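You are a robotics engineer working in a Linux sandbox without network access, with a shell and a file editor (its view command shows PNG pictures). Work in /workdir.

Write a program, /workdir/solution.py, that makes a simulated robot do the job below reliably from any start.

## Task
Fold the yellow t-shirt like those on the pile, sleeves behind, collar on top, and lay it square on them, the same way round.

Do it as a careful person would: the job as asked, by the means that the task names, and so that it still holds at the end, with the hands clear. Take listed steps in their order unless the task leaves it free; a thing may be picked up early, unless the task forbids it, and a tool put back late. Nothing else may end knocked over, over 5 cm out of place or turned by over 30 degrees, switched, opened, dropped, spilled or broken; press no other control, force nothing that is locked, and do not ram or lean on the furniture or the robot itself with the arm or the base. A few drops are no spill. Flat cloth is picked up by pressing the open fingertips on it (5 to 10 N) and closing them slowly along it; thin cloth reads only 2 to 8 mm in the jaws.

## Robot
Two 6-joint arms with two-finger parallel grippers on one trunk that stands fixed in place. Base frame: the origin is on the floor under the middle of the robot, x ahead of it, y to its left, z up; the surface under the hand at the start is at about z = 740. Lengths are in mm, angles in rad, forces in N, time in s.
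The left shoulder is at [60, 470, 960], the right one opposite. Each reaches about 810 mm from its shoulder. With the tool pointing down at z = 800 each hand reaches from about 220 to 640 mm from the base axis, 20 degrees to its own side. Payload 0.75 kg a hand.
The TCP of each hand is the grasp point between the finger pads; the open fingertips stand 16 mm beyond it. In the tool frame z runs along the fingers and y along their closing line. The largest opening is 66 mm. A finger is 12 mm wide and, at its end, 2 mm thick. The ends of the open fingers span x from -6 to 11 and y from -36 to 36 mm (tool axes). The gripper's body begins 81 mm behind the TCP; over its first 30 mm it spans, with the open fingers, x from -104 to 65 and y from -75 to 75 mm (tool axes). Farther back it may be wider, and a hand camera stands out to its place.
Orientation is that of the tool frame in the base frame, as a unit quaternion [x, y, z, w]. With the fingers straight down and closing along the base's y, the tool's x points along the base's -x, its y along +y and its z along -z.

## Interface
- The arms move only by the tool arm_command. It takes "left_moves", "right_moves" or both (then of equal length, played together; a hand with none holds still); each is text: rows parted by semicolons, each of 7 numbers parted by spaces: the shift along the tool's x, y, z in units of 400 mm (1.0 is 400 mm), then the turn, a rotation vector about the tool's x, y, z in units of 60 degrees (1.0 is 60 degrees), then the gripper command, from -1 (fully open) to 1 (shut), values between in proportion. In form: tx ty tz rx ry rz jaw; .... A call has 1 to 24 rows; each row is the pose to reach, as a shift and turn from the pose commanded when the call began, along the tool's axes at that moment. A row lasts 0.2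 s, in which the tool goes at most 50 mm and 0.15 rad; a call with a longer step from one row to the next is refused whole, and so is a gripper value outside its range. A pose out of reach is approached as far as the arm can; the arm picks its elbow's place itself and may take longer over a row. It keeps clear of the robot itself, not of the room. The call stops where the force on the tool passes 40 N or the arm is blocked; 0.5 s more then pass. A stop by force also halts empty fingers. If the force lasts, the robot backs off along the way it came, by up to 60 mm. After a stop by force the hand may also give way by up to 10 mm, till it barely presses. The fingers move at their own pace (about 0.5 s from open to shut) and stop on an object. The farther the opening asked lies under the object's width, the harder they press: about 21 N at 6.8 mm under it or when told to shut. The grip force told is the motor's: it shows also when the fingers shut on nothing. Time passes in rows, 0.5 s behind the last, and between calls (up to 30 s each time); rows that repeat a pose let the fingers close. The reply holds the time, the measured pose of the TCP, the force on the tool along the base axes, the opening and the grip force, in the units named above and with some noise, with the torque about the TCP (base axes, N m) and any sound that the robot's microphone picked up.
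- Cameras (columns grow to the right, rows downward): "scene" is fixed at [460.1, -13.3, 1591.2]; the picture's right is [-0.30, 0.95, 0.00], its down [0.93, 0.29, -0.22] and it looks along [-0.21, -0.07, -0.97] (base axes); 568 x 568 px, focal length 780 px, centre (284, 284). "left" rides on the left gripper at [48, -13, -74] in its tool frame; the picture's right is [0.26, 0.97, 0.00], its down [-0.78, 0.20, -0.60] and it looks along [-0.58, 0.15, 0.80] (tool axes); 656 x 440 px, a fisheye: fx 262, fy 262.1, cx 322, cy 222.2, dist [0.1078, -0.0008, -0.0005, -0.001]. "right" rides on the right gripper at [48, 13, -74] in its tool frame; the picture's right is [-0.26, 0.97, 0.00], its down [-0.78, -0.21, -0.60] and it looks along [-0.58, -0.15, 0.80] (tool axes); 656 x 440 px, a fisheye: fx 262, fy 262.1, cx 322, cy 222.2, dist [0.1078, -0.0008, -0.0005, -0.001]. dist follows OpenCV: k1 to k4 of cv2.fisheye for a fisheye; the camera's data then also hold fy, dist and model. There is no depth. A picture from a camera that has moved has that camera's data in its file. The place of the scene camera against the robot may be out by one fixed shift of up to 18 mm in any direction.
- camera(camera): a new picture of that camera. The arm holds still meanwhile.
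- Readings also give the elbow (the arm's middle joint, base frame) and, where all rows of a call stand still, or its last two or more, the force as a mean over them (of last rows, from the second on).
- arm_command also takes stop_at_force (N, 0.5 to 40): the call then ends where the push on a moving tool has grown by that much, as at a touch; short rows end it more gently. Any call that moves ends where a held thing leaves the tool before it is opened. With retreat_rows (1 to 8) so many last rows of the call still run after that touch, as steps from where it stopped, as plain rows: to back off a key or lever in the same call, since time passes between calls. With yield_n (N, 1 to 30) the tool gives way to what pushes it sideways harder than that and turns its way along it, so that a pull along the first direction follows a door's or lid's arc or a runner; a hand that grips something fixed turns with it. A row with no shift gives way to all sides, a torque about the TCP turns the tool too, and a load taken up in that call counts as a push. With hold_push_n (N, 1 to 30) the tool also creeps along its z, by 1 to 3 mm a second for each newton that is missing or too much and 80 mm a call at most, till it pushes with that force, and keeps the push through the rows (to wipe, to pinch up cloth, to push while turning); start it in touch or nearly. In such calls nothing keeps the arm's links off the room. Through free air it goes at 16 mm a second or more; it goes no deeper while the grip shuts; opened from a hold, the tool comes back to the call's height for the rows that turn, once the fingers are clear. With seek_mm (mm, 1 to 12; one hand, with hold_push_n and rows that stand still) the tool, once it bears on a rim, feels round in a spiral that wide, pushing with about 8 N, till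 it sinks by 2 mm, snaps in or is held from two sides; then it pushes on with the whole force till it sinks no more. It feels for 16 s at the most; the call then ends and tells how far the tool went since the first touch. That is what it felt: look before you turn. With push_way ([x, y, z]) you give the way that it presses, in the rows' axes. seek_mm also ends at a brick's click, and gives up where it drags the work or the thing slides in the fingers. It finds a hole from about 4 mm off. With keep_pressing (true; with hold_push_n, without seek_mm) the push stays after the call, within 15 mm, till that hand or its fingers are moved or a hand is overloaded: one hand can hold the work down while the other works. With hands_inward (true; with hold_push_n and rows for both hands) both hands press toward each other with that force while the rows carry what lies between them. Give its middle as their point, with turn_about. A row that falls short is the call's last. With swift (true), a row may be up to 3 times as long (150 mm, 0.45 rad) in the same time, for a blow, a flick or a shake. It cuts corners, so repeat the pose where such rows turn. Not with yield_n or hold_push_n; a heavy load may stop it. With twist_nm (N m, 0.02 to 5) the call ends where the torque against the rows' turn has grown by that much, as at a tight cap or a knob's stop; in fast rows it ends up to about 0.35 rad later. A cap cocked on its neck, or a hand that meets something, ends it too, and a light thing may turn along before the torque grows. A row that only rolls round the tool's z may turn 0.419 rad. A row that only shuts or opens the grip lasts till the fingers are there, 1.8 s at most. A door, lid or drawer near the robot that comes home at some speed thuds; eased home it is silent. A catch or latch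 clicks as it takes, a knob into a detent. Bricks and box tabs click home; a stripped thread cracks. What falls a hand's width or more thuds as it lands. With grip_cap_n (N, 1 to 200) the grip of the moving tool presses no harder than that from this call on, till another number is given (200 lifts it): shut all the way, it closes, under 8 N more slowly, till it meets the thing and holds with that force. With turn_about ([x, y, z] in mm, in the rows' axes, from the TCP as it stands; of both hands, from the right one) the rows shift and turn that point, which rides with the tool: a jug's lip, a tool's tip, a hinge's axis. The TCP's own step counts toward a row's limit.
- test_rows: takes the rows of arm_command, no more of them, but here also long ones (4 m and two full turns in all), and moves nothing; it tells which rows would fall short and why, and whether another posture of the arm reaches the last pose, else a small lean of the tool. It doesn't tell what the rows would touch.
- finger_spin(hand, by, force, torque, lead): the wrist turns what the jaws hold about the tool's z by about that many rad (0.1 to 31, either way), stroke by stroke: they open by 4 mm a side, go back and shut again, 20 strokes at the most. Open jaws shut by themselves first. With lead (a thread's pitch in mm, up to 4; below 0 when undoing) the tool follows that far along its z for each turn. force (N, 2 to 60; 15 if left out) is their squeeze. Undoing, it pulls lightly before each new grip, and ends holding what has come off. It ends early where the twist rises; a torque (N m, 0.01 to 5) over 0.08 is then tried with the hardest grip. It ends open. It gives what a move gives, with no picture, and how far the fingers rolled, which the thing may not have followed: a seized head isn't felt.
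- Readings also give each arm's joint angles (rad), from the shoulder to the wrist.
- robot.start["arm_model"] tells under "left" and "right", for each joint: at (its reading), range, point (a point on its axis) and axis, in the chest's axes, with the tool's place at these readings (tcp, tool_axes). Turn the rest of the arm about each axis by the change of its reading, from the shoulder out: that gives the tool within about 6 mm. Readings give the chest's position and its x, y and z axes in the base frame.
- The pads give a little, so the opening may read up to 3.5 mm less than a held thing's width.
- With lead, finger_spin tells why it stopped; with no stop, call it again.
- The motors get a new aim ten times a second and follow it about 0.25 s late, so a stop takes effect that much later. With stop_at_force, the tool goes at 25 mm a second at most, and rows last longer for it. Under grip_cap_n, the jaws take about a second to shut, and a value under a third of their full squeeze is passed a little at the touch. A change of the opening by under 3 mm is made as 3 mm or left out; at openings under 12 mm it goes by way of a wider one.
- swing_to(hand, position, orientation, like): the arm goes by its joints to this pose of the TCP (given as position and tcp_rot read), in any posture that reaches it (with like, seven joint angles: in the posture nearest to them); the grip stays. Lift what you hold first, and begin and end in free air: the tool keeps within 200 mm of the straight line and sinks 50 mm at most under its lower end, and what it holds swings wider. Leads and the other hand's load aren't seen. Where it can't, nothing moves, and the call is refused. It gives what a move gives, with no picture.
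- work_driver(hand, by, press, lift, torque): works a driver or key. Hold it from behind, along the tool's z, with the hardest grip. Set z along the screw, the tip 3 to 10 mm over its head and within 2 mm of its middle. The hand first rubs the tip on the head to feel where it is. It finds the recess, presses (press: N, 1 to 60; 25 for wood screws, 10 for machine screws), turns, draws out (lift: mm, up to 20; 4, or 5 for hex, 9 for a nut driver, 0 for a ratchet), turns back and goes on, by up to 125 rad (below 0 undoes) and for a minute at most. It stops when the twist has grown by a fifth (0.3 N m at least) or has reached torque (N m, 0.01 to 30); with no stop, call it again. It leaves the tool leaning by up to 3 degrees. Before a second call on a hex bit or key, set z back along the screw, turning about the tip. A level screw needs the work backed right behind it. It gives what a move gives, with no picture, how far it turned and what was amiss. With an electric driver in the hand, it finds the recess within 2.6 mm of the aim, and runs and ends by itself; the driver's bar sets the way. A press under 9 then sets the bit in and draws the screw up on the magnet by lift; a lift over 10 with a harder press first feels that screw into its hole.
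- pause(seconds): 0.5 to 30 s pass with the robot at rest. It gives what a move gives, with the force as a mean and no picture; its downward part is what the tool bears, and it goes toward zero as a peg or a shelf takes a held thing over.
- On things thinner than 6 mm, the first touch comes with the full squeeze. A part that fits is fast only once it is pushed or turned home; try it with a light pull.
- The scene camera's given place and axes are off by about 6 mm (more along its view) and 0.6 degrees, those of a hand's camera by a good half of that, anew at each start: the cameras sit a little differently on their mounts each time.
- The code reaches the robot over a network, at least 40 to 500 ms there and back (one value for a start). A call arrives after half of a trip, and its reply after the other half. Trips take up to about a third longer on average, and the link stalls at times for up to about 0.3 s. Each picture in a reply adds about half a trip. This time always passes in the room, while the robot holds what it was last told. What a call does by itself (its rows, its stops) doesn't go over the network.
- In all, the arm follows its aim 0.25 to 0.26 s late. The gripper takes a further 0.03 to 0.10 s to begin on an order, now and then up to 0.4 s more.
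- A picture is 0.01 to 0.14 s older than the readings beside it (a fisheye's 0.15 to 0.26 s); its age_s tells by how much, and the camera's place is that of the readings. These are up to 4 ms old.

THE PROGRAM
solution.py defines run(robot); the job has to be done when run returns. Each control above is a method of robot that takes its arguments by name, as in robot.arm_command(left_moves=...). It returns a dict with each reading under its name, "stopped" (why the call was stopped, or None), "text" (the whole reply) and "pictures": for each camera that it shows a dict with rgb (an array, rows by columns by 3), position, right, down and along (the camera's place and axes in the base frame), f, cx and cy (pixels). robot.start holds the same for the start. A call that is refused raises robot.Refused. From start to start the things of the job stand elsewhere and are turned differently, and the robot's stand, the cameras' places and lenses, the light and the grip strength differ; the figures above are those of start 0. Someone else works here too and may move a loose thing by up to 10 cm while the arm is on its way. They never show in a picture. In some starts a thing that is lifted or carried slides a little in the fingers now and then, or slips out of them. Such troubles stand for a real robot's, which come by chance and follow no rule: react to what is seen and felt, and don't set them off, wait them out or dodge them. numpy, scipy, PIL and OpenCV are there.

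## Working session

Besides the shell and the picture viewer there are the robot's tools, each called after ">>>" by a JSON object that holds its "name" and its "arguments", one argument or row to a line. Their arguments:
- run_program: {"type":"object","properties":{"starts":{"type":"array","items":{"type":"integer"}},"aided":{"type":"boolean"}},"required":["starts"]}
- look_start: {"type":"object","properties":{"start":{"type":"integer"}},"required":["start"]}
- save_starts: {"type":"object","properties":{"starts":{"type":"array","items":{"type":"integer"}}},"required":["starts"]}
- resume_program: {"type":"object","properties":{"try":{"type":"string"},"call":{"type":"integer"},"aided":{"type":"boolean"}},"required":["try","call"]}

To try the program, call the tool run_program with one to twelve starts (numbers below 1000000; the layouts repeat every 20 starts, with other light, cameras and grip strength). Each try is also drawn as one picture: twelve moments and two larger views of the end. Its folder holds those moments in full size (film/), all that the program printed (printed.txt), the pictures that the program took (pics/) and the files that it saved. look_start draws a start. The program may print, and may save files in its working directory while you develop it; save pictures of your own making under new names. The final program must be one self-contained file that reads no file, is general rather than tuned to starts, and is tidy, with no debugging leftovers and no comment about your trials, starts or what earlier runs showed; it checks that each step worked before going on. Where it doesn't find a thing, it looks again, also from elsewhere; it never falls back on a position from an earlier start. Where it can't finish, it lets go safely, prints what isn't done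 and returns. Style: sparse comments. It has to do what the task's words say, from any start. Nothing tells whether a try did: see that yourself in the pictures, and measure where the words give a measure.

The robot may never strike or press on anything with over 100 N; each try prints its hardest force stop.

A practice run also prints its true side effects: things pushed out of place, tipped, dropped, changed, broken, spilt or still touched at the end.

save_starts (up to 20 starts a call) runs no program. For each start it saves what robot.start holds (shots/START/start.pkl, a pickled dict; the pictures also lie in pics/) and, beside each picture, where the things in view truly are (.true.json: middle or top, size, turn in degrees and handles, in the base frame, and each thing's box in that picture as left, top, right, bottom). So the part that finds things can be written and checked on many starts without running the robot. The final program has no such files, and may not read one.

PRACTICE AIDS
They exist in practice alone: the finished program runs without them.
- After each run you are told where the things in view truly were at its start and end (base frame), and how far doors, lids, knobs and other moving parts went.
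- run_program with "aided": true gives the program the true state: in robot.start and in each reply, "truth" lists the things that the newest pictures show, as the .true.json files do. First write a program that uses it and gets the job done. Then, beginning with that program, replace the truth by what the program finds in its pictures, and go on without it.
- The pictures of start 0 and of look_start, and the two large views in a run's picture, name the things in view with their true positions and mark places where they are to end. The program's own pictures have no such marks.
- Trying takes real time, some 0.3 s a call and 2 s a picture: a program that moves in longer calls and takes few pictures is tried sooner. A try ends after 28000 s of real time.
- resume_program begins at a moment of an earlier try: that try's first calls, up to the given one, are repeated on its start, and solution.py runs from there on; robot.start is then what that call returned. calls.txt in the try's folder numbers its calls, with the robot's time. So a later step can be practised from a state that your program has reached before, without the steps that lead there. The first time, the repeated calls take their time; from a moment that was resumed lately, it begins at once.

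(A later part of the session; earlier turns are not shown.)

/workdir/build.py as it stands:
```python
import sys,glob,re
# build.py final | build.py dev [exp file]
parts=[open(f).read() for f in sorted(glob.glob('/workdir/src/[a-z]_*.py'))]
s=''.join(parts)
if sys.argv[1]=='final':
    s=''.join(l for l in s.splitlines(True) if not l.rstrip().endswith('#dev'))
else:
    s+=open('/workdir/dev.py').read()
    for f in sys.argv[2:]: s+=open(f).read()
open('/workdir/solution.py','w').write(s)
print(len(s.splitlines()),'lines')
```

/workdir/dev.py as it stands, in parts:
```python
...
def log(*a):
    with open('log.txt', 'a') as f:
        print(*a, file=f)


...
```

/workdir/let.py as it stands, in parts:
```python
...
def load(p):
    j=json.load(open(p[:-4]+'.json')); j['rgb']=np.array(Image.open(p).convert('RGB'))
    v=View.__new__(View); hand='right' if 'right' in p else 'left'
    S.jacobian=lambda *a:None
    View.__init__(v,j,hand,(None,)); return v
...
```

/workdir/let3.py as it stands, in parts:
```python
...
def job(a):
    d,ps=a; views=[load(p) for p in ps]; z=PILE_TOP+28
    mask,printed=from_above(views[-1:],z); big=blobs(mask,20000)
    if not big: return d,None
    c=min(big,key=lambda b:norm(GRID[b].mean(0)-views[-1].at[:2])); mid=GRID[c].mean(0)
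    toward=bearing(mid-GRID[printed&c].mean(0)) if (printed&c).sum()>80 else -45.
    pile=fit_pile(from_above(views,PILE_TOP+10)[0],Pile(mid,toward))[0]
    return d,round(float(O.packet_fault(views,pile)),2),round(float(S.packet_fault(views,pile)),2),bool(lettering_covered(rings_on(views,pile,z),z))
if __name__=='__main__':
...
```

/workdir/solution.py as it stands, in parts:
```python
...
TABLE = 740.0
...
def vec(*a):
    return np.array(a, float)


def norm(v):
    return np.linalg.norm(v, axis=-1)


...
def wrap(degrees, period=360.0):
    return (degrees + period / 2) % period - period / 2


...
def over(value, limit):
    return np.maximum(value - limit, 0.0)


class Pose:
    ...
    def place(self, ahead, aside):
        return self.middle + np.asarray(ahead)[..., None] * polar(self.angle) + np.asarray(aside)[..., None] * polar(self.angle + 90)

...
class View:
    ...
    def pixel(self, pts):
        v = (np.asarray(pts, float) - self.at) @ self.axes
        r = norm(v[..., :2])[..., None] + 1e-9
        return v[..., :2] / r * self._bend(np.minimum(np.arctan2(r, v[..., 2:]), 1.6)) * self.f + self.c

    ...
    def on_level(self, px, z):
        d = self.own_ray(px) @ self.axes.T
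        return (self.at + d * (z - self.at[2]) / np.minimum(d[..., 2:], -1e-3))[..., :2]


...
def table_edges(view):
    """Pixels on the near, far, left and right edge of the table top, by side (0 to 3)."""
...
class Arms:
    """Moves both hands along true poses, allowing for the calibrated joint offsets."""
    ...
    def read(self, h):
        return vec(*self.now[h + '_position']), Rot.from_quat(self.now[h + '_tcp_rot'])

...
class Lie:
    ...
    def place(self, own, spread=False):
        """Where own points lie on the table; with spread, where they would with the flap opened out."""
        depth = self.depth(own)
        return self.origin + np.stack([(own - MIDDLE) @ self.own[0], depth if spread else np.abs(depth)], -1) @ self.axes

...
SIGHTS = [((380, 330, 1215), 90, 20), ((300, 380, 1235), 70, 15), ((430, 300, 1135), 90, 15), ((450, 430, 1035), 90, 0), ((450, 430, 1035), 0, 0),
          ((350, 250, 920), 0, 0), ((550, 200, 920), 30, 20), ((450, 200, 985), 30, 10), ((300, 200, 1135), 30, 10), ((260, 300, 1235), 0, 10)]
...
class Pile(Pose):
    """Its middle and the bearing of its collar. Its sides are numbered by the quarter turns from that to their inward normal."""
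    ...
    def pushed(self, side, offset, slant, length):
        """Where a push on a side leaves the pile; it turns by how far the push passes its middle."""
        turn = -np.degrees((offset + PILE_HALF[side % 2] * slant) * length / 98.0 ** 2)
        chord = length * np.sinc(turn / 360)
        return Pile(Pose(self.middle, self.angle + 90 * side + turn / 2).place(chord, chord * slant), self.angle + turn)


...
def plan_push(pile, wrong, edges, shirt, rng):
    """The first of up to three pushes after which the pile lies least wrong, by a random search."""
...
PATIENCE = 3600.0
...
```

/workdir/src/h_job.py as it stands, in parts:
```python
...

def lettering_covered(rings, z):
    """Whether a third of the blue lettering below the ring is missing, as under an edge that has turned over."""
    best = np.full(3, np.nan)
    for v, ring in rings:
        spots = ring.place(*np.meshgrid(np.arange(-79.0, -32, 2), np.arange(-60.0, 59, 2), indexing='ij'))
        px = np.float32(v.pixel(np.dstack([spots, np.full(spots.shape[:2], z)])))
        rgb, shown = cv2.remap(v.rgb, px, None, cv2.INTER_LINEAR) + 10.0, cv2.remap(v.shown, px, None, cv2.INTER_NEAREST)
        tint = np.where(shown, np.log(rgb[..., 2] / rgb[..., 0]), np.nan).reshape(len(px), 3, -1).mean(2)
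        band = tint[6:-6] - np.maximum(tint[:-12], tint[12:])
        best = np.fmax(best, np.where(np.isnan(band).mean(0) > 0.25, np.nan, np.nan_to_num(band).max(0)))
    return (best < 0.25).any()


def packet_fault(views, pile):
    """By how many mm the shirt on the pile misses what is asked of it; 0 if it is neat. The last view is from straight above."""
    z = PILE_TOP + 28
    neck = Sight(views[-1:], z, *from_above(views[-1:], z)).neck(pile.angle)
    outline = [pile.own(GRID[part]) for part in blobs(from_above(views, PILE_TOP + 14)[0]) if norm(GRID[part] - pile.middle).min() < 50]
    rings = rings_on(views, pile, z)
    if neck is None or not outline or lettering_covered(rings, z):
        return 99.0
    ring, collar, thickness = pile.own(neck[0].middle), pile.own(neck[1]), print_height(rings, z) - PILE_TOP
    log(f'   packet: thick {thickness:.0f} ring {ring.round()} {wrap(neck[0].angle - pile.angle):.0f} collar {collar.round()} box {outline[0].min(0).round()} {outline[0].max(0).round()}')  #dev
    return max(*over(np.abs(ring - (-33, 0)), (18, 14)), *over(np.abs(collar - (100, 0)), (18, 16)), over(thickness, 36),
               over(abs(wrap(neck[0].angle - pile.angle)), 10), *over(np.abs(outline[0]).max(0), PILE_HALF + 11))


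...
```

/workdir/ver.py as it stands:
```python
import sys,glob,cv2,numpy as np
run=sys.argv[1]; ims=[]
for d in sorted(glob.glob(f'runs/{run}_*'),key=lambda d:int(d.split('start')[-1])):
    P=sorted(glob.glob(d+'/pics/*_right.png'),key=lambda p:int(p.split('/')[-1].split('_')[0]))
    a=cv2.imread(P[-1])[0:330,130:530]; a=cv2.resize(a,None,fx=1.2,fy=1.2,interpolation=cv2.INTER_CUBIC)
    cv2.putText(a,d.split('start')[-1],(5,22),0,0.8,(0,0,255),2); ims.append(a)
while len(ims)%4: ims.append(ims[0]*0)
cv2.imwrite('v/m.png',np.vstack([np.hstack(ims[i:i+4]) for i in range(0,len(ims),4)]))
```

View /workdir/v/c99.png

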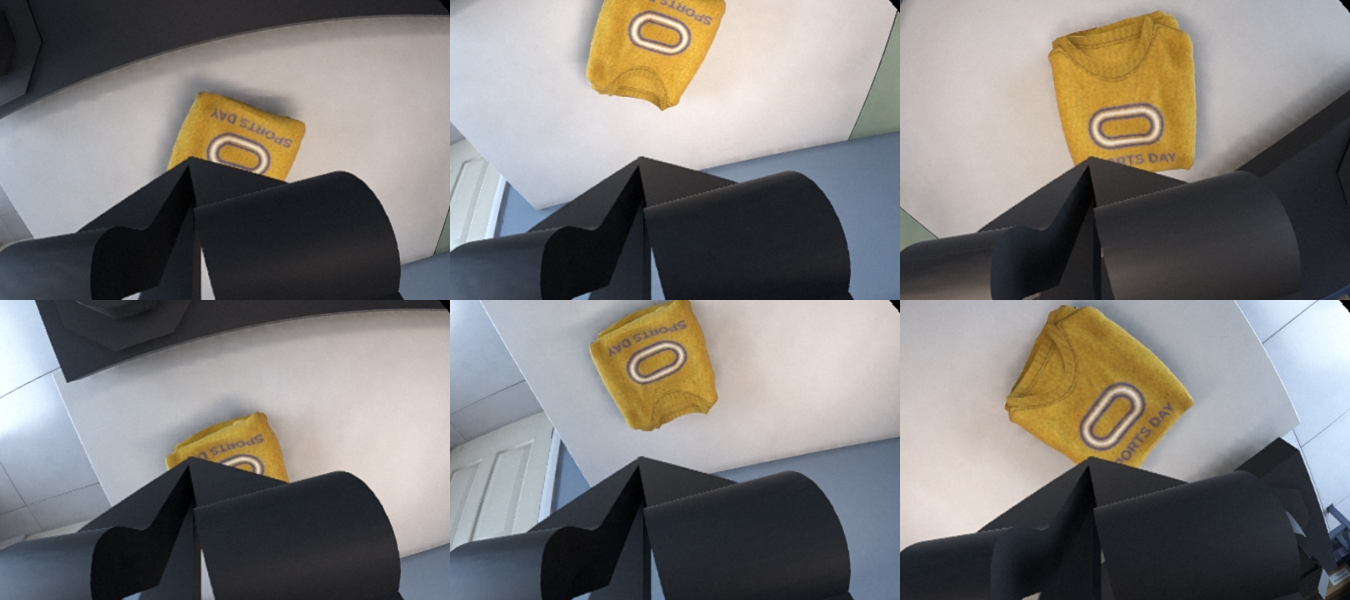

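```bash
cd /workdir && python - <<'E'
p='src/h_job.py'; s=open(p).read()
a=s.index('def lettering_covered('); b=s.index('def packet_fault(')
s=s[:a]+'''def lettering_covered(rings, z):
    """Whether a third of the blue lettering below the ring is missing, as under an edge that has turned over."""
    in_view, found = np.zeros((2, 3), bool)
    # The left hand looks from too far aside to tell.
    for v, ring in (pair for pair in rings if pair[0].hand == 'right'):
        spots = ring.place(*np.meshgrid(np.arange(-79.0, -32, 2), np.arange(-60.0, 59, 2), indexing='ij'))
        px = np.float32(v.pixel(np.dstack([spots, np.full(spots.shape[:2], z)])))
        rgb, shown = cv2.remap(v.rgb, px, None, cv2.INTER_LINEAR) + 10.0, cv2.remap(v.shown, px, None, cv2.INTER_NEAREST)
        tint = np.where(shown, np.log(rgb[..., 2] / rgb[..., 0]), np.nan).reshape(len(px), 3, -1).mean(2)
        band = tint[6:-6] - np.maximum(tint[:-12], tint[12:])
        in_view |= np.isnan(band).mean(0) < 0.2
        found |= np.nan_to_num(band).max(0) > 0.25
    return (in_view & ~found).any()


'''+s[b:]
open(p,'w').write(s)
E
python build.py final && cp solution.py old/final060.py && rm -rf old/src060 && cp -r src old/src060
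sed -i 's/round(float(O.packet_fault(views,pile)),2),round(float(S.packet_fault(views,pile)),2)/*([round(float(S.packet_fault(views,pile)),2)]*2 if "114" in d or "112" in d else (0,0))/' let3.py; time python let3.py; sed -n 269,350p solution.py | grep -n "def \|class \|self.robot\."
```

```text
1355 lines
72 checks on 35 tries
changed or covered: [('059_start114', 99.0, 99.0, True), ('059_start114', 99.0, 99.0, True)]
False 800.0
3:class Trouble(Exception):
7:class Arms:
10:    def __init__(self, robot):
17:    def read(self, h):
20:    def true(self, h):
25:    def tip(self, h):
29:    def width(self, h):
32:    def holds(self, h):
35:    def lag(self, h):
38:    def stay(self, h):
42:    def order(self, h, tip, r):
50:    def plan(self, ways, step):
65:    def play(self, rows):
74:            self.now = self.robot.arm_command(**moves)
real	0m41.643s
user	1m13.555s
sys	0m4.553s
```

```bash
cd /workdir && cp old/final060.py solution.py && cat >> solution.py <<'E'


import time


class Cut(Exception):
    pass


whole_play, whole_run = Arms.play, run


def run(robot):
    begun = time.monotonic()

    def play(self, rows):
        if self.now['clock'] > 1230 or time.monotonic() - begun > 5600:
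            raise Cut
        return whole_play(self, rows)

    Arms.play = play
    try:
        whole_run(robot)
    except Cut:
        print('Not done: cut off by the practice time limit.')
E
sed -n 275,284p solution.py; sed -n 333,349p solution.py; python -c "import solution; print('ok')"
```

```text
class Arms:
    """Moves both hands along true poses, allowing for the calibrated joint offsets."""

    def __init__(self, robot):
        self.robot, self.now = robot, robot.start
        self.error = {h: np.zeros(12) for h in HANDS}
        self.sent = {h: self.read(h) for h in HANDS}
        self.wish = dict(self.sent)
        self.jaw = {h: OPEN if self.width(h) > 30 else SHUT for h in HANDS}

    def play(self, rows):
        """Send rows; False if a call was stopped or fell short."""
        for first in range(0, len(rows), 24):
            part, moves = rows[first:first + 24], {}
            for h in part[0]:
                p0, r0 = self.sent[h]
                numbers = [(*r0.inv().apply(p - p0) / 400, *(r0.inv() * r).as_rotvec() * 3 / np.pi, jaw)
                           for p, r, jaw in (row[h] for row in part)]
                moves[h + '_moves'] = ';'.join(' '.join(f'{n:.5f}' for n in row) for row in numbers)
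            self.now = self.robot.arm_command(**moves)
            if self.now['stopped'] or any('out of reach' in key and value for key, value in self.now.items()):
                for h in part[0]:
                    self.stay(h)
                return False
            for h, (p, r, self.jaw[h]) in part[-1].items():
                self.sent[h] = (p, r)
        return True
ok
```

>>> {"name": "run_program", "arguments": {
  "starts": [116,117,118,119,120,121,122,123,124,125],
  "aided": false
}}

```text
start 116: the program ran to its end; ended at 1231 s after 793 calls; force stops 1, the hardest at 40 N; side effects: sports pile was pushed out of place; picture: runs/060_start116/film.png
truly, at the start (base frame, mm): yellow t-shirt middle [450.0, 26.0, 775.0], its own corners (two of the hem, then the upper outer ends) [[370.0, 27.0, 742.0], [445.0, 48.0, 741.0], [471.0, -72.0, 741.0], [387.0, 96.0, 743.0]], the middle of its top edge [545.0, -22.0, 742.0], 18% lying open; folded yellow t-shirt middle [474.0, -434.0, 771.0], turned -96.0 degrees; folded yellow t-shirt middle [483.0, -436.0, 750.0], turned -98.0 degrees
truly, at the end (base frame, mm): yellow t-shirt middle [471.0, -387.0, 793.0], its own corners (two of the hem, then the upper outer ends) [[578.0, -382.0, 776.0], [559.0, -453.0, 788.0], [511.0, -431.0, 786.0], [482.0, -404.0, 782.0]], the middle of its top edge [579.0, -402.0, 782.0], 27% lying open; folded yellow t-shirt middle [456.0, -370.0, 771.0], turned -97.0 degrees; folded yellow t-shirt middle [461.0, -375.0, 750.0], turned -100.0 degrees
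Trouble: the pile does not slide to its place
Trouble: the pile does not slide to its place
Trouble: the pile does not slide to its place
Trouble: the pile does not slide to its place
Trouble: the pile does not slide to its place
Trouble: the pile does not slide to its place
Trouble: the pile does not slide to its place
Trouble: the pile does not slide to its place
Not done: cut off by the practice time limit.

start 117: the program ran to its end; ended at 522 s after 254 calls; force stops 0; side effects: none; picture: runs/060_start117/film.png
truly, at the start (base frame, mm): yellow t-shirt middle [498.0, -99.0, 775.0], its own corners (two of the hem, then the upper outer ends) [[424.0, -66.0, 742.0], [502.0, -76.0, 741.0], [478.0, -197.0, 741.0], [467.0, -9.0, 743.0]], the middle of its top edge [566.0, -180.0, 742.0], 17% lying open; folded yellow t-shirt middle [395.0, -525.0, 771.0], turned -110.0 degrees
truly, at the end (base frame, mm): yellow t-shirt middle [386.0, -516.0, 794.0], its own corners (two of the hem, then the upper outer ends) [[482.0, -549.0, 783.0], [477.0, -563.0, 788.0], [387.0, -483.0, 800.0], [405.0, -534.0, 783.0]], the middle of its top edge [495.0, -567.0, 791.0], 28% lying open; folded yellow t-shirt middle [400.0, -523.0, 771.0], turned -112.0 degrees; folded yellow t-shirt middle [403.0, -518.0, 750.0], turned -114.0 degrees
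Done: the shirt lies folded on the pile.

start 118: the program ran to its end; ended at 1230 s after 623 calls; force stops 0; side effects: sports pile was pushed out of place; sports tee is still touched; picture: runs/060_start118/film.png
truly, at the start (base frame, mm): yellow t-shirt middle [444.0, 23.0, 775.0], its own corners (two of the hem, then the upper outer ends) [[364.0, 15.0, 742.0], [436.0, 44.0, 741.0], [475.0, -73.0, 741.0], [374.0, 86.0, 743.0]], the middle of its top edge [543.0, -15.0, 742.0], 17% lying open; folded yellow t-shirt middle [420.0, -461.0, 771.0], turned -115.0 degrees; folded yellow t-shirt middle [430.0, -457.0, 750.0], turned -118.0 degrees
truly, at the end (base frame, mm): yellow t-shirt middle [344.0, -108.0, 1018.0], its own corners (two of the hem, then the upper outer ends) [[325.0, -120.0, 1198.0], [368.0, -86.0, 1138.0], [331.0, -167.0, 877.0], [301.0, -172.0, 908.0]], the middle of its top edge [348.0, -77.0, 823.0], 12% lying open
Trouble: the shirt is not halved evenly
Trouble: stopped in row 1 (right hand): the held thing left the tool; the commanded pose is now the measured one
Trouble: the shirt is not halved evenly
Trouble: the shirt does not lie neatly on the pile
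Not done: cut off by the practice time limit.

start 119: the program ran to its end; ended at 1231 s after 590 calls; force stops 0; side effects: sports pile was pushed out of place; picture: runs/060_start119/film.png
truly, at the start (base frame, mm): yellow t-shirt middle [456.0, 15.0, 775.0], its own corners (two of the hem, then the upper outer ends) [[377.0, 1.0, 742.0], [447.0, 36.0, 741.0], [494.0, -78.0, 741.0], [381.0, 73.0, 743.0]], the middle of its top edge [558.0, -16.0, 742.0], 17% lying open; folded yellow t-shirt middle [463.0, -389.0, 771.0], turned -76.0 degrees; folded yellow t-shirt middle [474.0, -377.0, 750.0], turned -79.0 degrees
truly, at the end (base frame, mm): yellow t-shirt middle [439.0, 56.0, 744.0], its own corners (two of the hem, then the upper outer ends) [[591.0, 303.0, 749.0], [275.0, 295.0, 741.0], [345.0, -62.0, 743.0], [688.0, -60.0, 747.0]], the middle of its top edge [422.0, -162.0, 742.0], 88% lying open; folded yellow t-shirt middle [489.0, -361.0, 750.0], turned -121.0 degrees
Trouble: the shirt is not halved evenly
Trouble: the shirt does not lie neatly on the pile
Not done: cut off by the practice time limit.

start 120: the program ran to its end; ended at 934 s after 439 calls; force stops 0; side effects: none; picture: runs/060_start120/film.png
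truly, at the start (base frame, mm): yellow t-shirt middle [479.0, -2.0, 775.0], its own corners (two of the hem, then the upper outer ends) [[399.0, -7.0, 742.0], [472.0, 20.0, 741.0], [508.0, -98.0, 741.0], [410.0, 63.0, 743.0]], the middle of its top edge [578.0, -42.0, 742.0], 17% lying open; folded yellow t-shirt middle [491.0, -426.0, 771.0], turned -102.0 degrees; folded yellow t-shirt middle [501.0, -429.0, 750.0], turned -105.0 degrees
truly, at the end (base frame, mm): yellow t-shirt middle [480.0, -428.0, 793.0], its own corners (two of the hem, then the upper outer ends) [[538.0, -456.0, 786.0], [589.0, -514.0, 782.0], [516.0, -415.0, 792.0], [484.0, -446.0, 786.0]], the middle of its top edge [614.0, -442.0, 785.0], 29% lying open; folded yellow t-shirt middle [493.0, -421.0, 771.0], turned -103.0 degrees; folded yellow t-shirt middle [490.0, -425.0, 750.0], turned -106.0 degrees
Trouble: the shirt is not halved evenly
Done: the shirt lies folded on the pile.

start 121: the program ran to its end; ended at 524 s after 240 calls; force stops 0; side effects: none; picture: runs/060_start121/film.png
truly, at the start (base frame, mm): yellow t-shirt middle [465.0, -5.0, 775.0], its own corners (two of the hem, then the upper outer ends) [[389.0, -34.0, 742.0], [452.0, 14.0, 741.0], [520.0, -89.0, 741.0], [380.0, 37.0, 743.0]], the middle of its top edge [571.0, -15.0, 742.0], 17% lying open; folded yellow t-shirt middle [398.0, -517.0, 771.0], turned -108.0 degrees; folded yellow t-shirt middle [407.0, -516.0, 750.0], turned -111.0 degrees
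truly, at the end (base frame, mm): yellow t-shirt middle [394.0, -516.0, 793.0], its own corners (two of the hem, then the upper outer ends) [[533.0, -513.0, 783.0], [490.0, -575.0, 783.0], [405.0, -511.0, 800.0], [389.0, -531.0, 782.0]], the middle of its top edge [499.0, -554.0, 789.0], 29% lying open; folded yellow t-shirt middle [409.0, -518.0, 771.0], turned -113.0 degrees; folded yellow t-shirt middle [413.0, -513.0, 750.0], turned -114.0 degrees
Done: the shirt lies folded on the pile.

start 122: the program ran to its end; ended at 1207 s after 594 calls; force stops 2, the hardest at 40 N; side effects: none; picture: runs/060_start122/film.png
truly, at the start (base frame, mm): yellow t-shirt middle [393.0, -13.0, 775.0], its own corners (two of the hem, then the upper outer ends) [[313.0, -20.0, 742.0], [385.0, 9.0, 741.0], [424.0, -108.0, 741.0], [323.0, 51.0, 743.0]], the middle of its top edge [492.0, -51.0, 742.0], 17% lying open; folded yellow t-shirt middle [425.0, -337.0, 771.0], turned -100.0 degrees; folded yellow t-shirt middle [435.0, -341.0, 750.0], turned -103.0 degrees
truly, at the end (base frame, mm): yellow t-shirt middle [402.0, -339.0, 793.0], its own corners (two of the hem, then the upper outer ends) [[464.0, -373.0, 783.0], [508.0, -399.0, 783.0], [441.0, -313.0, 791.0], [393.0, -354.0, 782.0]], the middle of its top edge [518.0, -369.0, 788.0], 28% lying open; folded yellow t-shirt middle [421.0, -337.0, 771.0], turned -106.0 degrees; folded yellow t-shirt middle [424.0, -339.0, 750.0], turned -108.0 degrees
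Trouble: stopped in row 4 (right hand): the held thing left the tool; the commanded pose is now the measured one
Trouble: the shirt does not lie neatly on the pile
Trouble: the fingers hold nothing
Done: the shirt lies folded on the pile.

start 123: the program ran to its end; ended at 368 s after 188 calls; force stops 0; side effects: none; picture: runs/060_start123/film.png
truly, at the start (base frame, mm): yellow t-shirt middle [466.0, 107.0, 775.0], its own corners (two of the hem, then the upper outer ends) [[388.0, 126.0, 742.0], [466.0, 130.0, 741.0], [464.0, 7.0, 741.0], [421.0, 190.0, 743.0]], the middle of its top edge [548.0, 38.0, 742.0], 17% lying open; folded yellow t-shirt middle [399.0, -302.0, 771.0], turned -104.0 degrees; folded yellow t-shirt middle [409.0, -303.0, 750.0], turned -107.0 degrees
truly, at the end (base frame, mm): yellow t-shirt middle [388.0, -304.0, 794.0], its own corners (two of the hem, then the upper outer ends) [[486.0, -322.0, 786.0], [465.0, -387.0, 784.0], [403.0, -393.0, 788.0], [380.0, -313.0, 790.0]], the middle of its top edge [515.0, -335.0, 798.0], 29% lying open; folded yellow t-shirt middle [391.0, -298.0, 771.0], turned -108.0 degrees; folded yellow t-shirt middle [399.0, -296.0, 750.0], turned -110.0 degrees
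Done: the shirt lies folded on the pile.

start 124: the program ran to its end; ended at 514 s after 283 calls; force stops 0; side effects: none; picture: runs/060_start124/film.png
truly, at the start (base frame, mm): yellow t-shirt middle [544.0, 57.0, 775.0], its own corners (two of the hem, then the upper outer ends) [[467.0, 81.0, 742.0], [545.0, 80.0, 741.0], [535.0, -43.0, 741.0], [504.0, 143.0, 743.0]], the middle of its top edge [621.0, -17.0, 742.0], 17% lying open; folded yellow t-shirt middle [466.0, -346.0, 771.0], turned -94.0 degrees; folded yellow t-shirt middle [475.0, -347.0, 750.0], turned -96.0 degrees
truly, at the end (base frame, mm): yellow t-shirt middle [449.0, -347.0, 795.0], its own corners (two of the hem, then the upper outer ends) [[517.0, -396.0, 783.0], [560.0, -439.0, 782.0], [500.0, -317.0, 791.0], [433.0, -363.0, 782.0]], the middle of its top edge [566.0, -365.0, 793.0], 27% lying open; folded yellow t-shirt middle [462.0, -343.0, 771.0], turned -100.0 degrees; folded yellow t-shirt middle [465.0, -351.0, 750.0], turned -100.0 degrees
Trouble: stopped in row 1 (left hand): the held thing left the tool; the commanded pose is now the measured one
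Done: the shirt lies folded on the pile.

start 125: the program ran to its end; ended at 797 s after 383 calls; force stops 0; side effects: none; picture: runs/060_start125/film.png
truly, at the start (base frame, mm): yellow t-shirt middle [447.0, 14.0, 775.0], its own corners (two of the hem, then the upper outer ends) [[366.0, 9.0, 742.0], [439.0, 36.0, 741.0], [474.0, -82.0, 741.0], [378.0, 80.0, 743.0]], the middle of its top edge [545.0, -27.0, 742.0], 17% lying open
truly, at the end (base frame, mm): yellow t-shirt middle [470.0, -409.0, 795.0], its own corners (two of the hem, then the upper outer ends) [[542.0, -429.0, 783.0], [570.0, -459.0, 783.0], [505.0, -475.0, 787.0], [477.0, -424.0, 782.0]], the middle of its top edge [583.0, -426.0, 788.0], 27% lying open; folded yellow t-shirt middle [481.0, -405.0, 771.0], turned -98.0 degrees; folded yellow t-shirt middle [477.0, -407.0, 750.0], turned -98.0 degrees
Trouble: the shirt does not lie neatly on the pile
Done: the shirt lies folded on the pile.
```

```bash
cd /workdir && cp old/final060.py solution.py && md5sum solution.py && python ver.py 060 && python - <<'E'
import glob,cv2,numpy as np
d='runs/060_start116'
P=sorted(glob.glob(d+'/pics/*_right.png'),key=lambda p:int(p.split('/')[-1].split('_')[0]))
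print(len(P),[p.split('/')[-1][:3] for p in P])
E
sed -n '170,300p' runs/060_start116/calls.txt | cut -c1-40 | tr '\n' '|'; ls runs/060_start116
```

```text
6b78693acc75f28113cf0cbb7afd9c33  solution.py
180 ['000', '003', '007', '010', '013', '017', '020', '023', '027', '030', '033', '037', '040', '043', '047', '057', '059', '072', '074', '092', '095', '105', '107', '123', '126', '153', '156', '171', '174', '190', '193', '196', '199', '205', '208', '213', '216', '222', '225', '228', '231', '244', '247', '249', '256', '259', '264', '268', '273', '276', '282', '285', '290', '293', '299', '302', '307', '310', '315', '319', '328', '331', '337', '340', '345', '348', '353', '357', '362', '365', '370', '373', '379', '382', '387', '390', '400', '403', '408', '411', '416', '419', '425', '428', '433', '436', '441', '444', '450', '453', '458', '461', '471', '474', '479', '482', '487', '490', '497', '500', '505', '508', '513', '516', '521', '525', '530', '533', '542', '545', '550', '554', '559', '562', '567', '570', '575', '578', '584', '587', '592', '595', '600', '603', '612', '616', '621', '624', '629', '632', '637', '640', '646', '649', '654', '657', '662', '665', '670', '673', '683', '686', '691', '694', '699', '702', '707', '710', '716', '719', '724', '727', '732', '735', '740', '743', '753', '756', '761', '764', '769', '772', '777', '780', '785', '788', '794', '797', '802', '805', '810', '813', '822', '825', '830', '834', '839', '842', '847', '850']
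170 299.5 s arm_command|171 299.6 s camera|172 299.7 s camera|173 301.4 s arm_command|174 301.4 s camera|175 301.5 s camera|176 306.1 s arm_command|177 310.4 s arm_command|178 312.8 s arm_command|179 312.9 s camera|180 313.0 s camera|181 314.6 s arm_command|182 314.7 s camera|183 314.8 s camera|184 318.7 s arm_command|185 321.8 s arm_command|186 323.8 s arm_command|187 323.9 s camera|188 324.0 s camera|189 325.6 s arm_command|190 325.7 s camera|191 325.8 s camera|192 327.7 s arm_command|193 327.7 s camera|194 327.9 s camera|195 329.6 s arm_command|196 329.6 s camera|197 329.7 s camera|198 335.5 s arm_command|199 337.3 s arm_command|200 339.5 s arm_command|201 344.9 s arm_command|202 346.7 s arm_command|203 349.3 s arm_command|204 352.3 s arm_command|205 354.9 s arm_command|206 359.4 s arm_command|207 359.4 s camera|208 359.6 s camera|209 361.2 s arm_command|210 361.2 s camera|211 361.4 s camera|212 366.4 s arm_command|213 366.5 s camera|214 371.3 s arm_command|215 375.0 s arm_command|216 379.4 s arm_command|217 381.7 s arm_command|218 381.7 s camera|219 381.8 s camera|220 383.4 s arm_command|221 383.5 s camera|222 383.6 s camera|223 387.8 s arm_command|224 390.9 s arm_command|225 393.9 s arm_command|226 394.0 s camera|227 394.1 s camera|228 395.7 s arm_command|229 395.8 s camera|230 395.9 s camera|231 400.1 s arm_command|232 403.3 s arm_command|233 406.1 s arm_command|234 406.1 s camera|235 406.2 s camera|236 407.9 s arm_command|237 408.0 s camera|238 408.1 s camera|239 411.6 s arm_command|240 414.7 s arm_command|241 416.7 s arm_command|242 416.8 s camera|243 416.9 s camera|244 418.6 s arm_command|245 418.6 s camera|246 418.8 s camera|247 422.7 s arm_command|248 425.9 s arm_command|249 428.1 s arm_command|250 428.1 s camera|251 428.3 s camera|252 429.9 s arm_command|253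 429.9 s camera|254 430.1 s camera|255 434.1 s arm_command|256 437.2 s arm_command|257 440.0 s arm_command|258 440.1 s camera|259 440.2 s camera|260 441.8 s arm_command|261 441.9 s camera|262 442.0 s camera|263 445.5 s arm_command|264 448.6 s arm_command|265 450.6 s arm_command|266 450.7 s camera|267 450.8 s camera|268 452.4 s arm_command|269 452.5 s camera|270 452.6 s camera|271 456.1 s arm_command|272 459.3 s arm_command|273 461.3 s arm_command|274 461.3 s camera|275 461.4 s camera|276 463.1 s arm_command|277 463.2 s camera|278 463.3 s camera|279 465.0 s arm_command|280 466.5 s swing_to|281 468.3 s arm_command|282 469.6 s swing_to|283 473.2 s arm_command|284 476.4 s arm_command|285 479.1 s arm_command|286 479.2 s camera|287 479.3 s camera|288 481.0 s arm_command|289 481.0 s camera|290 481.1 s camera|291 484.6 s arm_command|292 487.7 s arm_command|293 489.7 s arm_command|294 489.8 s camera|295 489.9 s camera|296 491.5 s arm_command|297 491.6 s camera|298 491.7 s camera|299 495.3 s arm_command|300 498.5 s arm_command|calls.txt
film
film.png
pics
printed.txt
solution.py
```

View /workdir/v/m.png

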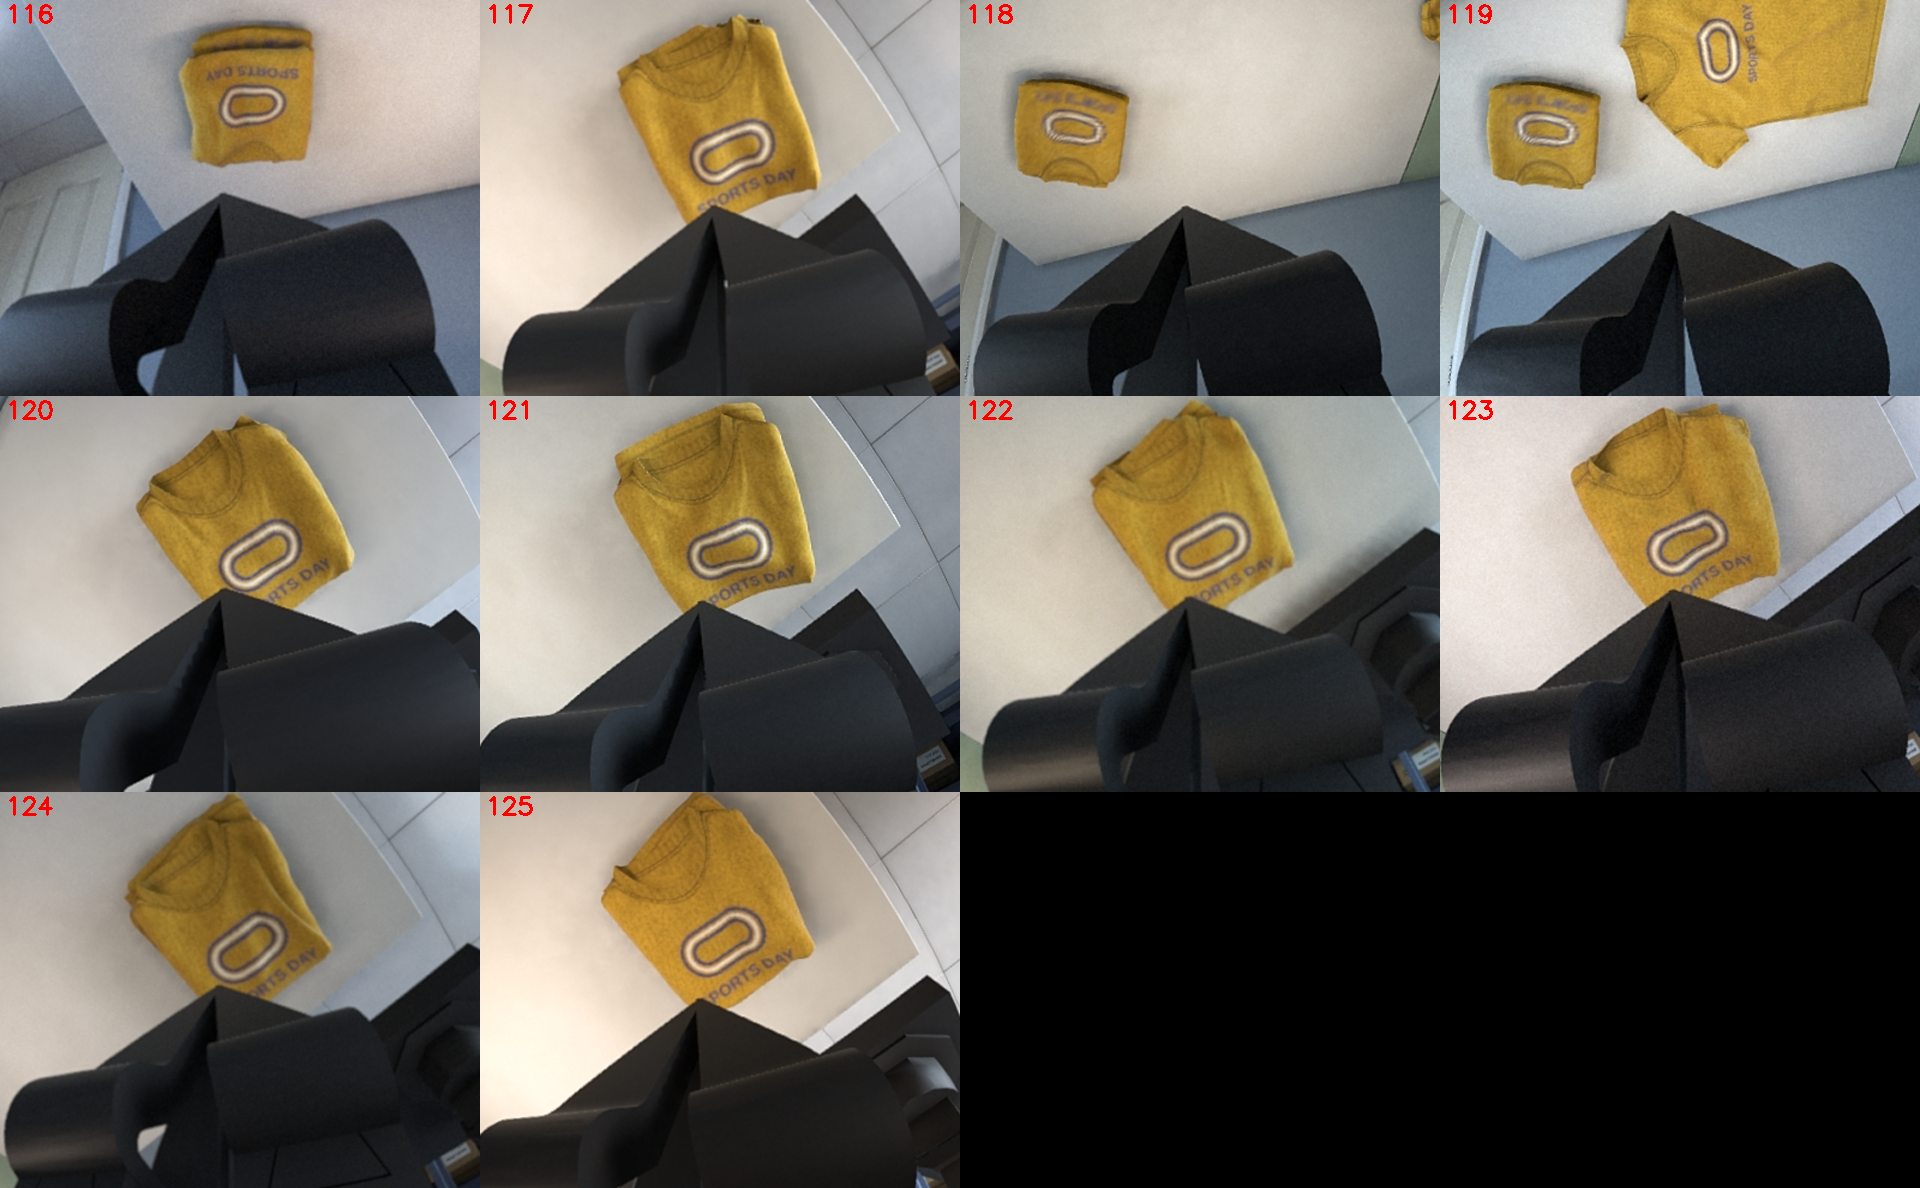

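View /workdir/runs/060_start116/film.png

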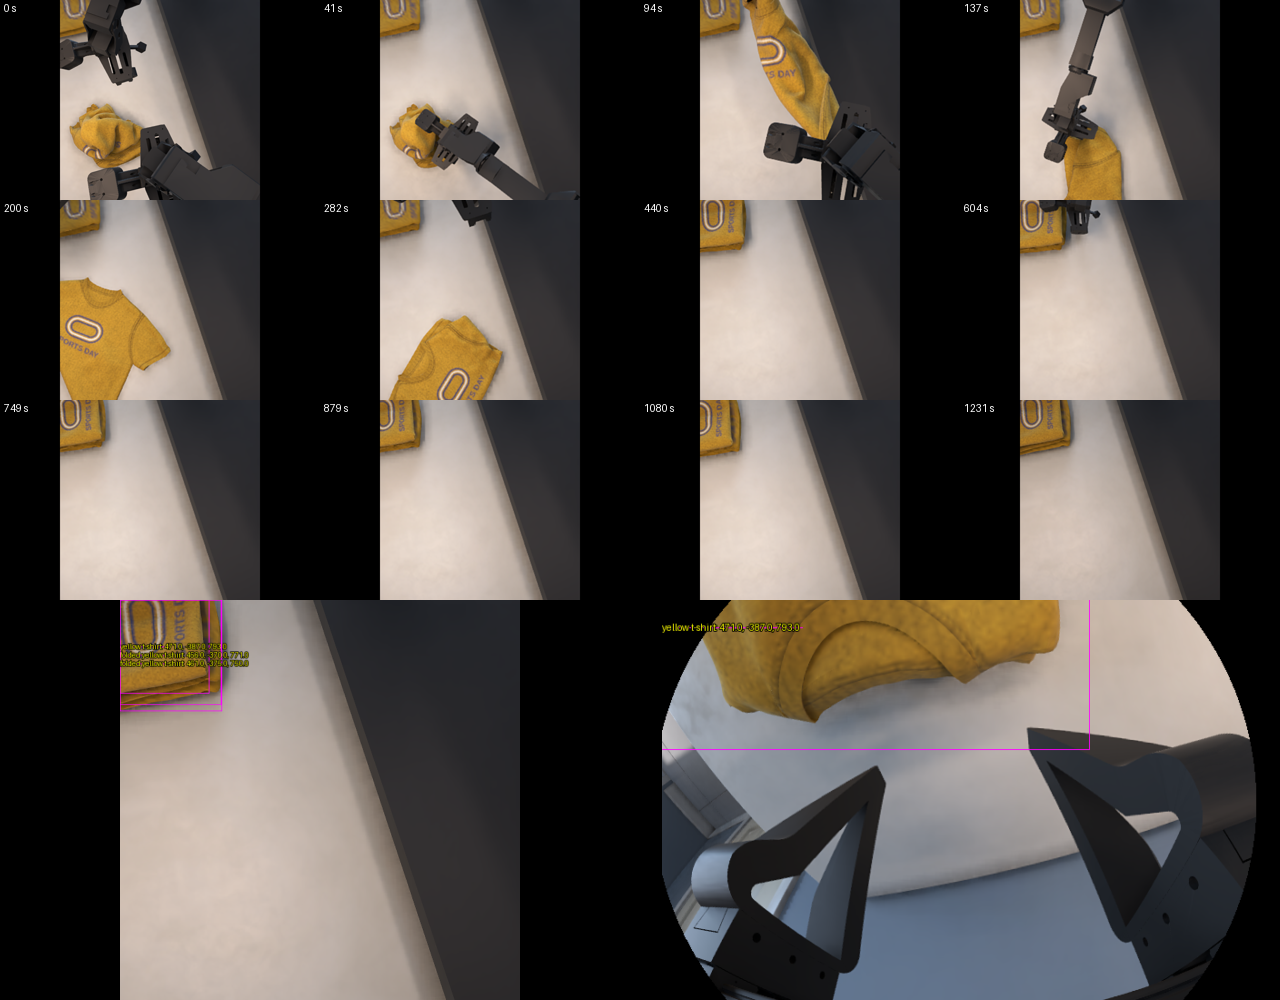

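```bash
cd /workdir && grep -n "edges" solution.py; sed -n 215,268p solution.py; sed -n '/def calibrate/,/^$/p' solution.py; sed -n '/def view(/,/^$/p' solution.py; sed -n '/def survey/,/^$/p' solution.py; ls runs/060_start116/pics/*.png | head -34 | sed 's/.*\///' | tr '\n' ' '
```

```text
188:def table_edges(view):
230:    """Fit both arms' errors so that the table's edges are the same straight lines in all views.
236:        for side, px in table_edges(v).items():
242:    edges = [np.median([l[3] for l in lines if l[1] == side] or [usual]) for side, usual in enumerate((250, 800, 400, -500))]
254:        return np.array([rays @ v.axes.T @ unit(np.cross(axes[side // 2] * (edges[side] + 10 * x[side]) + TABLE * UP - v.at, axes[1 - side // 2]))
266:    return error, vec(np.median(near or [edges[0]]), *(edges[1:] + 10 * x[1:4]))
709:        self.error, self.edges = calibrate(views)
876:    """The pile near guess whose edges follow the mask's rim best, and the share of them that does."""
889:def push_cost(pile, push, edges, shirt):
900:            cost += 3 * (over(max(edges[0] + 125, 385), x) + over(x, 505) + over(edges[3] + 125, y))
905:def plan_push(pile, wrong, edges, shirt, rng):
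914:            cost = cost + push_cost(lies, push, edges, shirt)
981:            push = plan_push(self.pile, wrong, self.edges, gap, np.random.default_rng(attempt))
              & (np.abs(p[:, 1 - axis] - (520, 0)[1 - axis]) < (450, 900)[1 - axis]))
        if ok.sum() < 35:
            continue
        rays = view.own_ray(px[ok]) @ view.axes.T
        i, j = np.random.default_rng(0).integers(len(rays), size=(2, 300))
        n = np.cross(rays[i], rays[j])
        n /= norm(n)[:, None] + 1e-9
        hits = (np.abs(n @ rays.T) < 0.004) & ((np.abs(n[:, 1 - axis]) < 0.15) & (i != j))[:, None]
        best = hits[np.argmax(hits.sum(1))]
        if best.sum() >= 35:
            found[side] = px[ok][best]
    return found


def calibrate(views):
    """Fit both arms' errors so that the table's edges are the same straight lines in all views.

    Returns the errors by hand and the places of the near, far, left and right edge.
    """
    lines = []
    for v in views:
        for side, px in table_edges(v).items():
            px = px[np.argsort(px[:, np.argmax(px.std(0))])]
            rays = v.own_ray(px)
            n = np.linalg.svd(rays, full_matrices=False)[2][2]
            rays = rays[[len(px) // 8, -len(px) // 8]]
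            lines.append((v, side, rays - np.outer(rays @ n, n), np.median(v.on_level(px, TABLE)[:, side // 2]), px))
    edges = [np.median([l[3] for l in lines if l[1] == side] or [usual]) for side, usual in enumerate((250, 800, 400, -500))]
    spread = np.tile(np.r_[np.radians([0.7, 0.7, 0.7, 2.0, 2.0, 2.5]), np.full(3, np.radians(0.25)), np.full(3, 2.5)], 2)

    def correct(x):
        error = dict(zip(HANDS, np.split(x[4:] * spread, 2)))
        for v in views:
            v.correct(error[v.hand])
        return error

    def misses(x):
        correct(x)
        axes = [at(polar(x[0]), 0.0), at(polar(x[0] + 90), 0.0)]
        return np.array([rays @ v.axes.T @ unit(np.cross(axes[side // 2] * (edges[side] + 10 * x[side]) + TABLE * UP - v.at, axes[1 - side // 2]))
                         for v, side, rays, *_ in lines if side > 0]).ravel()

    def cost(x, scale):
        m = misses(x) / scale
        return np.r_[np.sign(m) * np.sqrt(np.log1p(m * m)) * 1.5, x[4:], x[0] / 3, x[1:4] / 20]

    x = np.zeros(28)
    for scale in (0.03, 0.008, 0.003, 0.0018):
        x = optimize.least_squares(cost, x, args=(scale,), max_nfev=15).x
    error = correct(x)
    near = [np.median(v.on_level(px, TABLE)[:, 0]) for v, side, _, _, px in lines if side == 0]
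    return error, vec(np.median(near or [edges[0]]), *(edges[1:] + 10 * x[1:4]))


def calibrate(views):
    """Fit both arms' errors so that the table's edges are the same straight lines in all views.

    def calibrate(self):
        views = []
        for (x, y, z), yaw, tilt in SIGHTS:
            self.must({h: (vec(x, y * SIDE[h], z), aim(-yaw * SIDE[h], tilt), SHUT) for h in HANDS}, rest=1)
            views += [self.view(h) for h in HANDS]
        self.error, self.edges = calibrate(views)

    def view(self, h):
        pic = self.robot.camera(camera=h)['pictures'][h]
        return View(pic, h, self.read(h)).correct(self.error[h])

    def survey(self, right=-130.0, left=300.0):
        """Pictures of the table from the free hands, which stand at these y."""
        y, views = {'left': left, 'right': right}, []
        hands = [h for h in HANDS if h not in self.facing]
        for x, z, tilt in (({'left': 270, 'right': 250}, {'left': 1190, 'right': 1150}, -3),
                           (dict.fromkeys(HANDS, 270), dict.fromkeys(HANDS, 1235), 22)):
            self.must({h: (vec(x[h], y[h], z[h]), aim(0, tilt), SHUT) for h in hands}, step=49, rest=1)
            views += [self.view(h) for h in hands]
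        return views

000_left.png 000_right.png 000_scene.png 002_left.png 003_right.png 006_left.png 007_right.png 009_left.png 010_right.png 012_left.png 013_right.png 016_left.png 017_right.png 019_left.png 020_right.png 022_left.png 023_right.png 026_left.png 027_right.png 029_left.png 030_right.png 032_left.png 033_right.png 036_left.png 037_right.png 039_left.png 040_right.png 042_left.png 043_right.png 046_left.png 047_right.png 057_right.png 059_right.png 072_right.png 
```

```bash
cd /workdir && timeout 60 python - <<'E'
from solution import *
home=Pile(vec(478,-435),-7.)
wrong=lambda p:0.7*np.hypot(norm(p.middle-home.middle),1.2*wrap(p.angle-home.angle))
for e3 in (-700,-560,-500):
    pile=Pile(vec(458,-372),-8.)
    for a in range(3):
        if wrong(pile)<14+a: break
        push=plan_push(pile,wrong,vec(220,760,700,e3),lambda p:999.0,np.random.default_rng(a)); pile=pile.pushed(*push)
        print(e3,np.round(push,2),pile.middle.round(),round(pile.angle),round(wrong(pile)))
E
```

```text
-700 [  3.   -45.86   0.35  61.97] [ 473. -436.] -5 4
-560 [  3.   -46.24   0.35  60.91] [ 472. -435.] -5 4
-500 [ 0.    0.14 -0.02 18.49] [ 476. -375.] -8 42
-500 [  0.   -20.4    0.13  15.  ] [ 491. -375.] -7 43
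-500 [ 2.   29.94  0.15 15.  ] [ 476. -375.] -12 42
```

```bash
cd /workdir && grep -n "^SIGHTS" -A3 solution.py; cat > edg.py <<'E'
import glob,numpy as np
from multiprocessing import Pool
from solution import *
from let import load
def job(d):
    P=sorted(glob.glob(d+'/pics/*t.png'),key=lambda p:int(p.split('/')[-1].split('_')[0]))
    P=[p for p in P if not p.split('/')[-1].startswith('000')][:2*len(SIGHTS)]
    ys=[]
    for p in P:
        v=load(p); e=table_edges(v)
        if 3 in e: ys.append(round(float(np.median(v.on_level(e[3],TABLE)[:,1]))))
    return d[5:],ys
if __name__=='__main__':
    for r in Pool(2).map(job,sorted(glob.glob('runs/060_*')+glob.glob('runs/059_*'))): print(*r)
E
timeout 150 python edg.py; sed -n 200,216p solution.py
```

```text
668:SIGHTS = [((380, 330, 1215), 90, 20), ((300, 380, 1235), 70, 15), ((430, 300, 1135), 90, 15), ((450, 430, 1035), 90, 0), ((450, 430, 1035), 0, 0),
669-          ((350, 250, 920), 0, 0), ((550, 200, 920), 30, 20), ((450, 200, 985), 30, 10), ((300, 200, 1135), 30, 10), ((260, 300, 1235), 0, 10)]
670-TRAILS = {'left': vec((335, -100, 1325), (380, 60, 1200), (420, 250, 1050), (455, 435, 930)),
671-          'right': vec((290, 135, 1325), (505, -45, 1195), (640, -155, 1030), (745, -240, 930))}
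059_start104 [-555, -759, -804]
059_start105 [-624, -618, -626, -635, -541, -626, -566, -630, -601, -636, -599, -635]
059_start106 [-601, -615, -595, -593, -780, -577, -589, -697, -594, -667, -596]
059_start107 [-743, -611, -652, -730, -671, -749, -741]
059_start108 [-561, -746]
059_start109 [-576, -575, -570, -563, -571, -558, -570, -561, -563, -585, -563]
059_start110 []
059_start111 [-804, -838]
059_start112 [-580, -788, -809]
059_start113 [-538, -529, -538, -543, -531, -535, -504, -542, -509, -554, -505, -554]
059_start114 [-845, -702, -622, -875]
059_start115 [-660, -656, -693, -657, -659]
060_start116 []
060_start117 [-725, -735, -749, -736, -743, -731]
060_start118 [-716, -677, -631, -700, -658, -679, -662, -688]
060_start119 [-630, -641, -763, -646, -645, -647, -654]
060_start120 [-712, -715, -890, -856, -705, -816, -711, -714]
060_start121 [-700, -682, -704, -709, -686, -730, -684, -738, -688]
060_start122 []
060_start123 [-602, -614, -600, -584, -606, -590, -585, -588, -589, -583, -564, -585]
060_start124 [-552, -557, -562, -564, -645, -565, -568]
060_start125 [-629, -622, -633, -643, -577, -639, -592, -639, -603, -645, -616, -643]
    d /= norm(d)[:, None]
    a, b, e = (sample(np.exp(grey), px + (k + 0.7) * d) - sample(np.exp(grey), px + (k - 0.7) * d) for k in (-1, 0, 1))
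    px += d * np.clip((a - e) / np.minimum(2 * (a - 2 * b + e), -1e-6), -1.5, 1.5)[:, None]
    tone = np.stack([sample(lg[..., k], px + 4 * d) for k in range(3)], 1) - np.median(lg[::4, ::4][middle], 0)
    keep = (tone.mean(1) > -0.7) & (np.abs(tone[:, 0] - tone[:, 1]) < 0.06) & (np.abs(tone[:, 0] - tone[:, 2]) < 0.13)
    px, d = px[keep], d[keep]
    p = view.on_level(px, TABLE)
    run = view.on_level(px + d[:, ::-1] * (1, -1), TABLE) - p
    run /= norm(run)[:, None] + 1e-9
    inward = view.on_level(px + d, TABLE) - p
    inward -= run * (inward * run).sum(1, keepdims=True)
    found = {}
    for side, (lo, hi) in enumerate([(110, 330), (700, 1100), (280, 850), (-950, -400)]):
        axis, sign = side // 2, (1, -1, -1, 1)[side]
        ok = ((inward[:, axis] * sign > 0) & (np.abs(run[:, axis]) < 0.35) & (p[:, axis] > lo) & (p[:, axis] < hi)
              & (np.abs(p[:, 1 - axis] - (520, 0)[1 - axis]) < (450, 900)[1 - axis]))
        if ok.sum() < 35:
```

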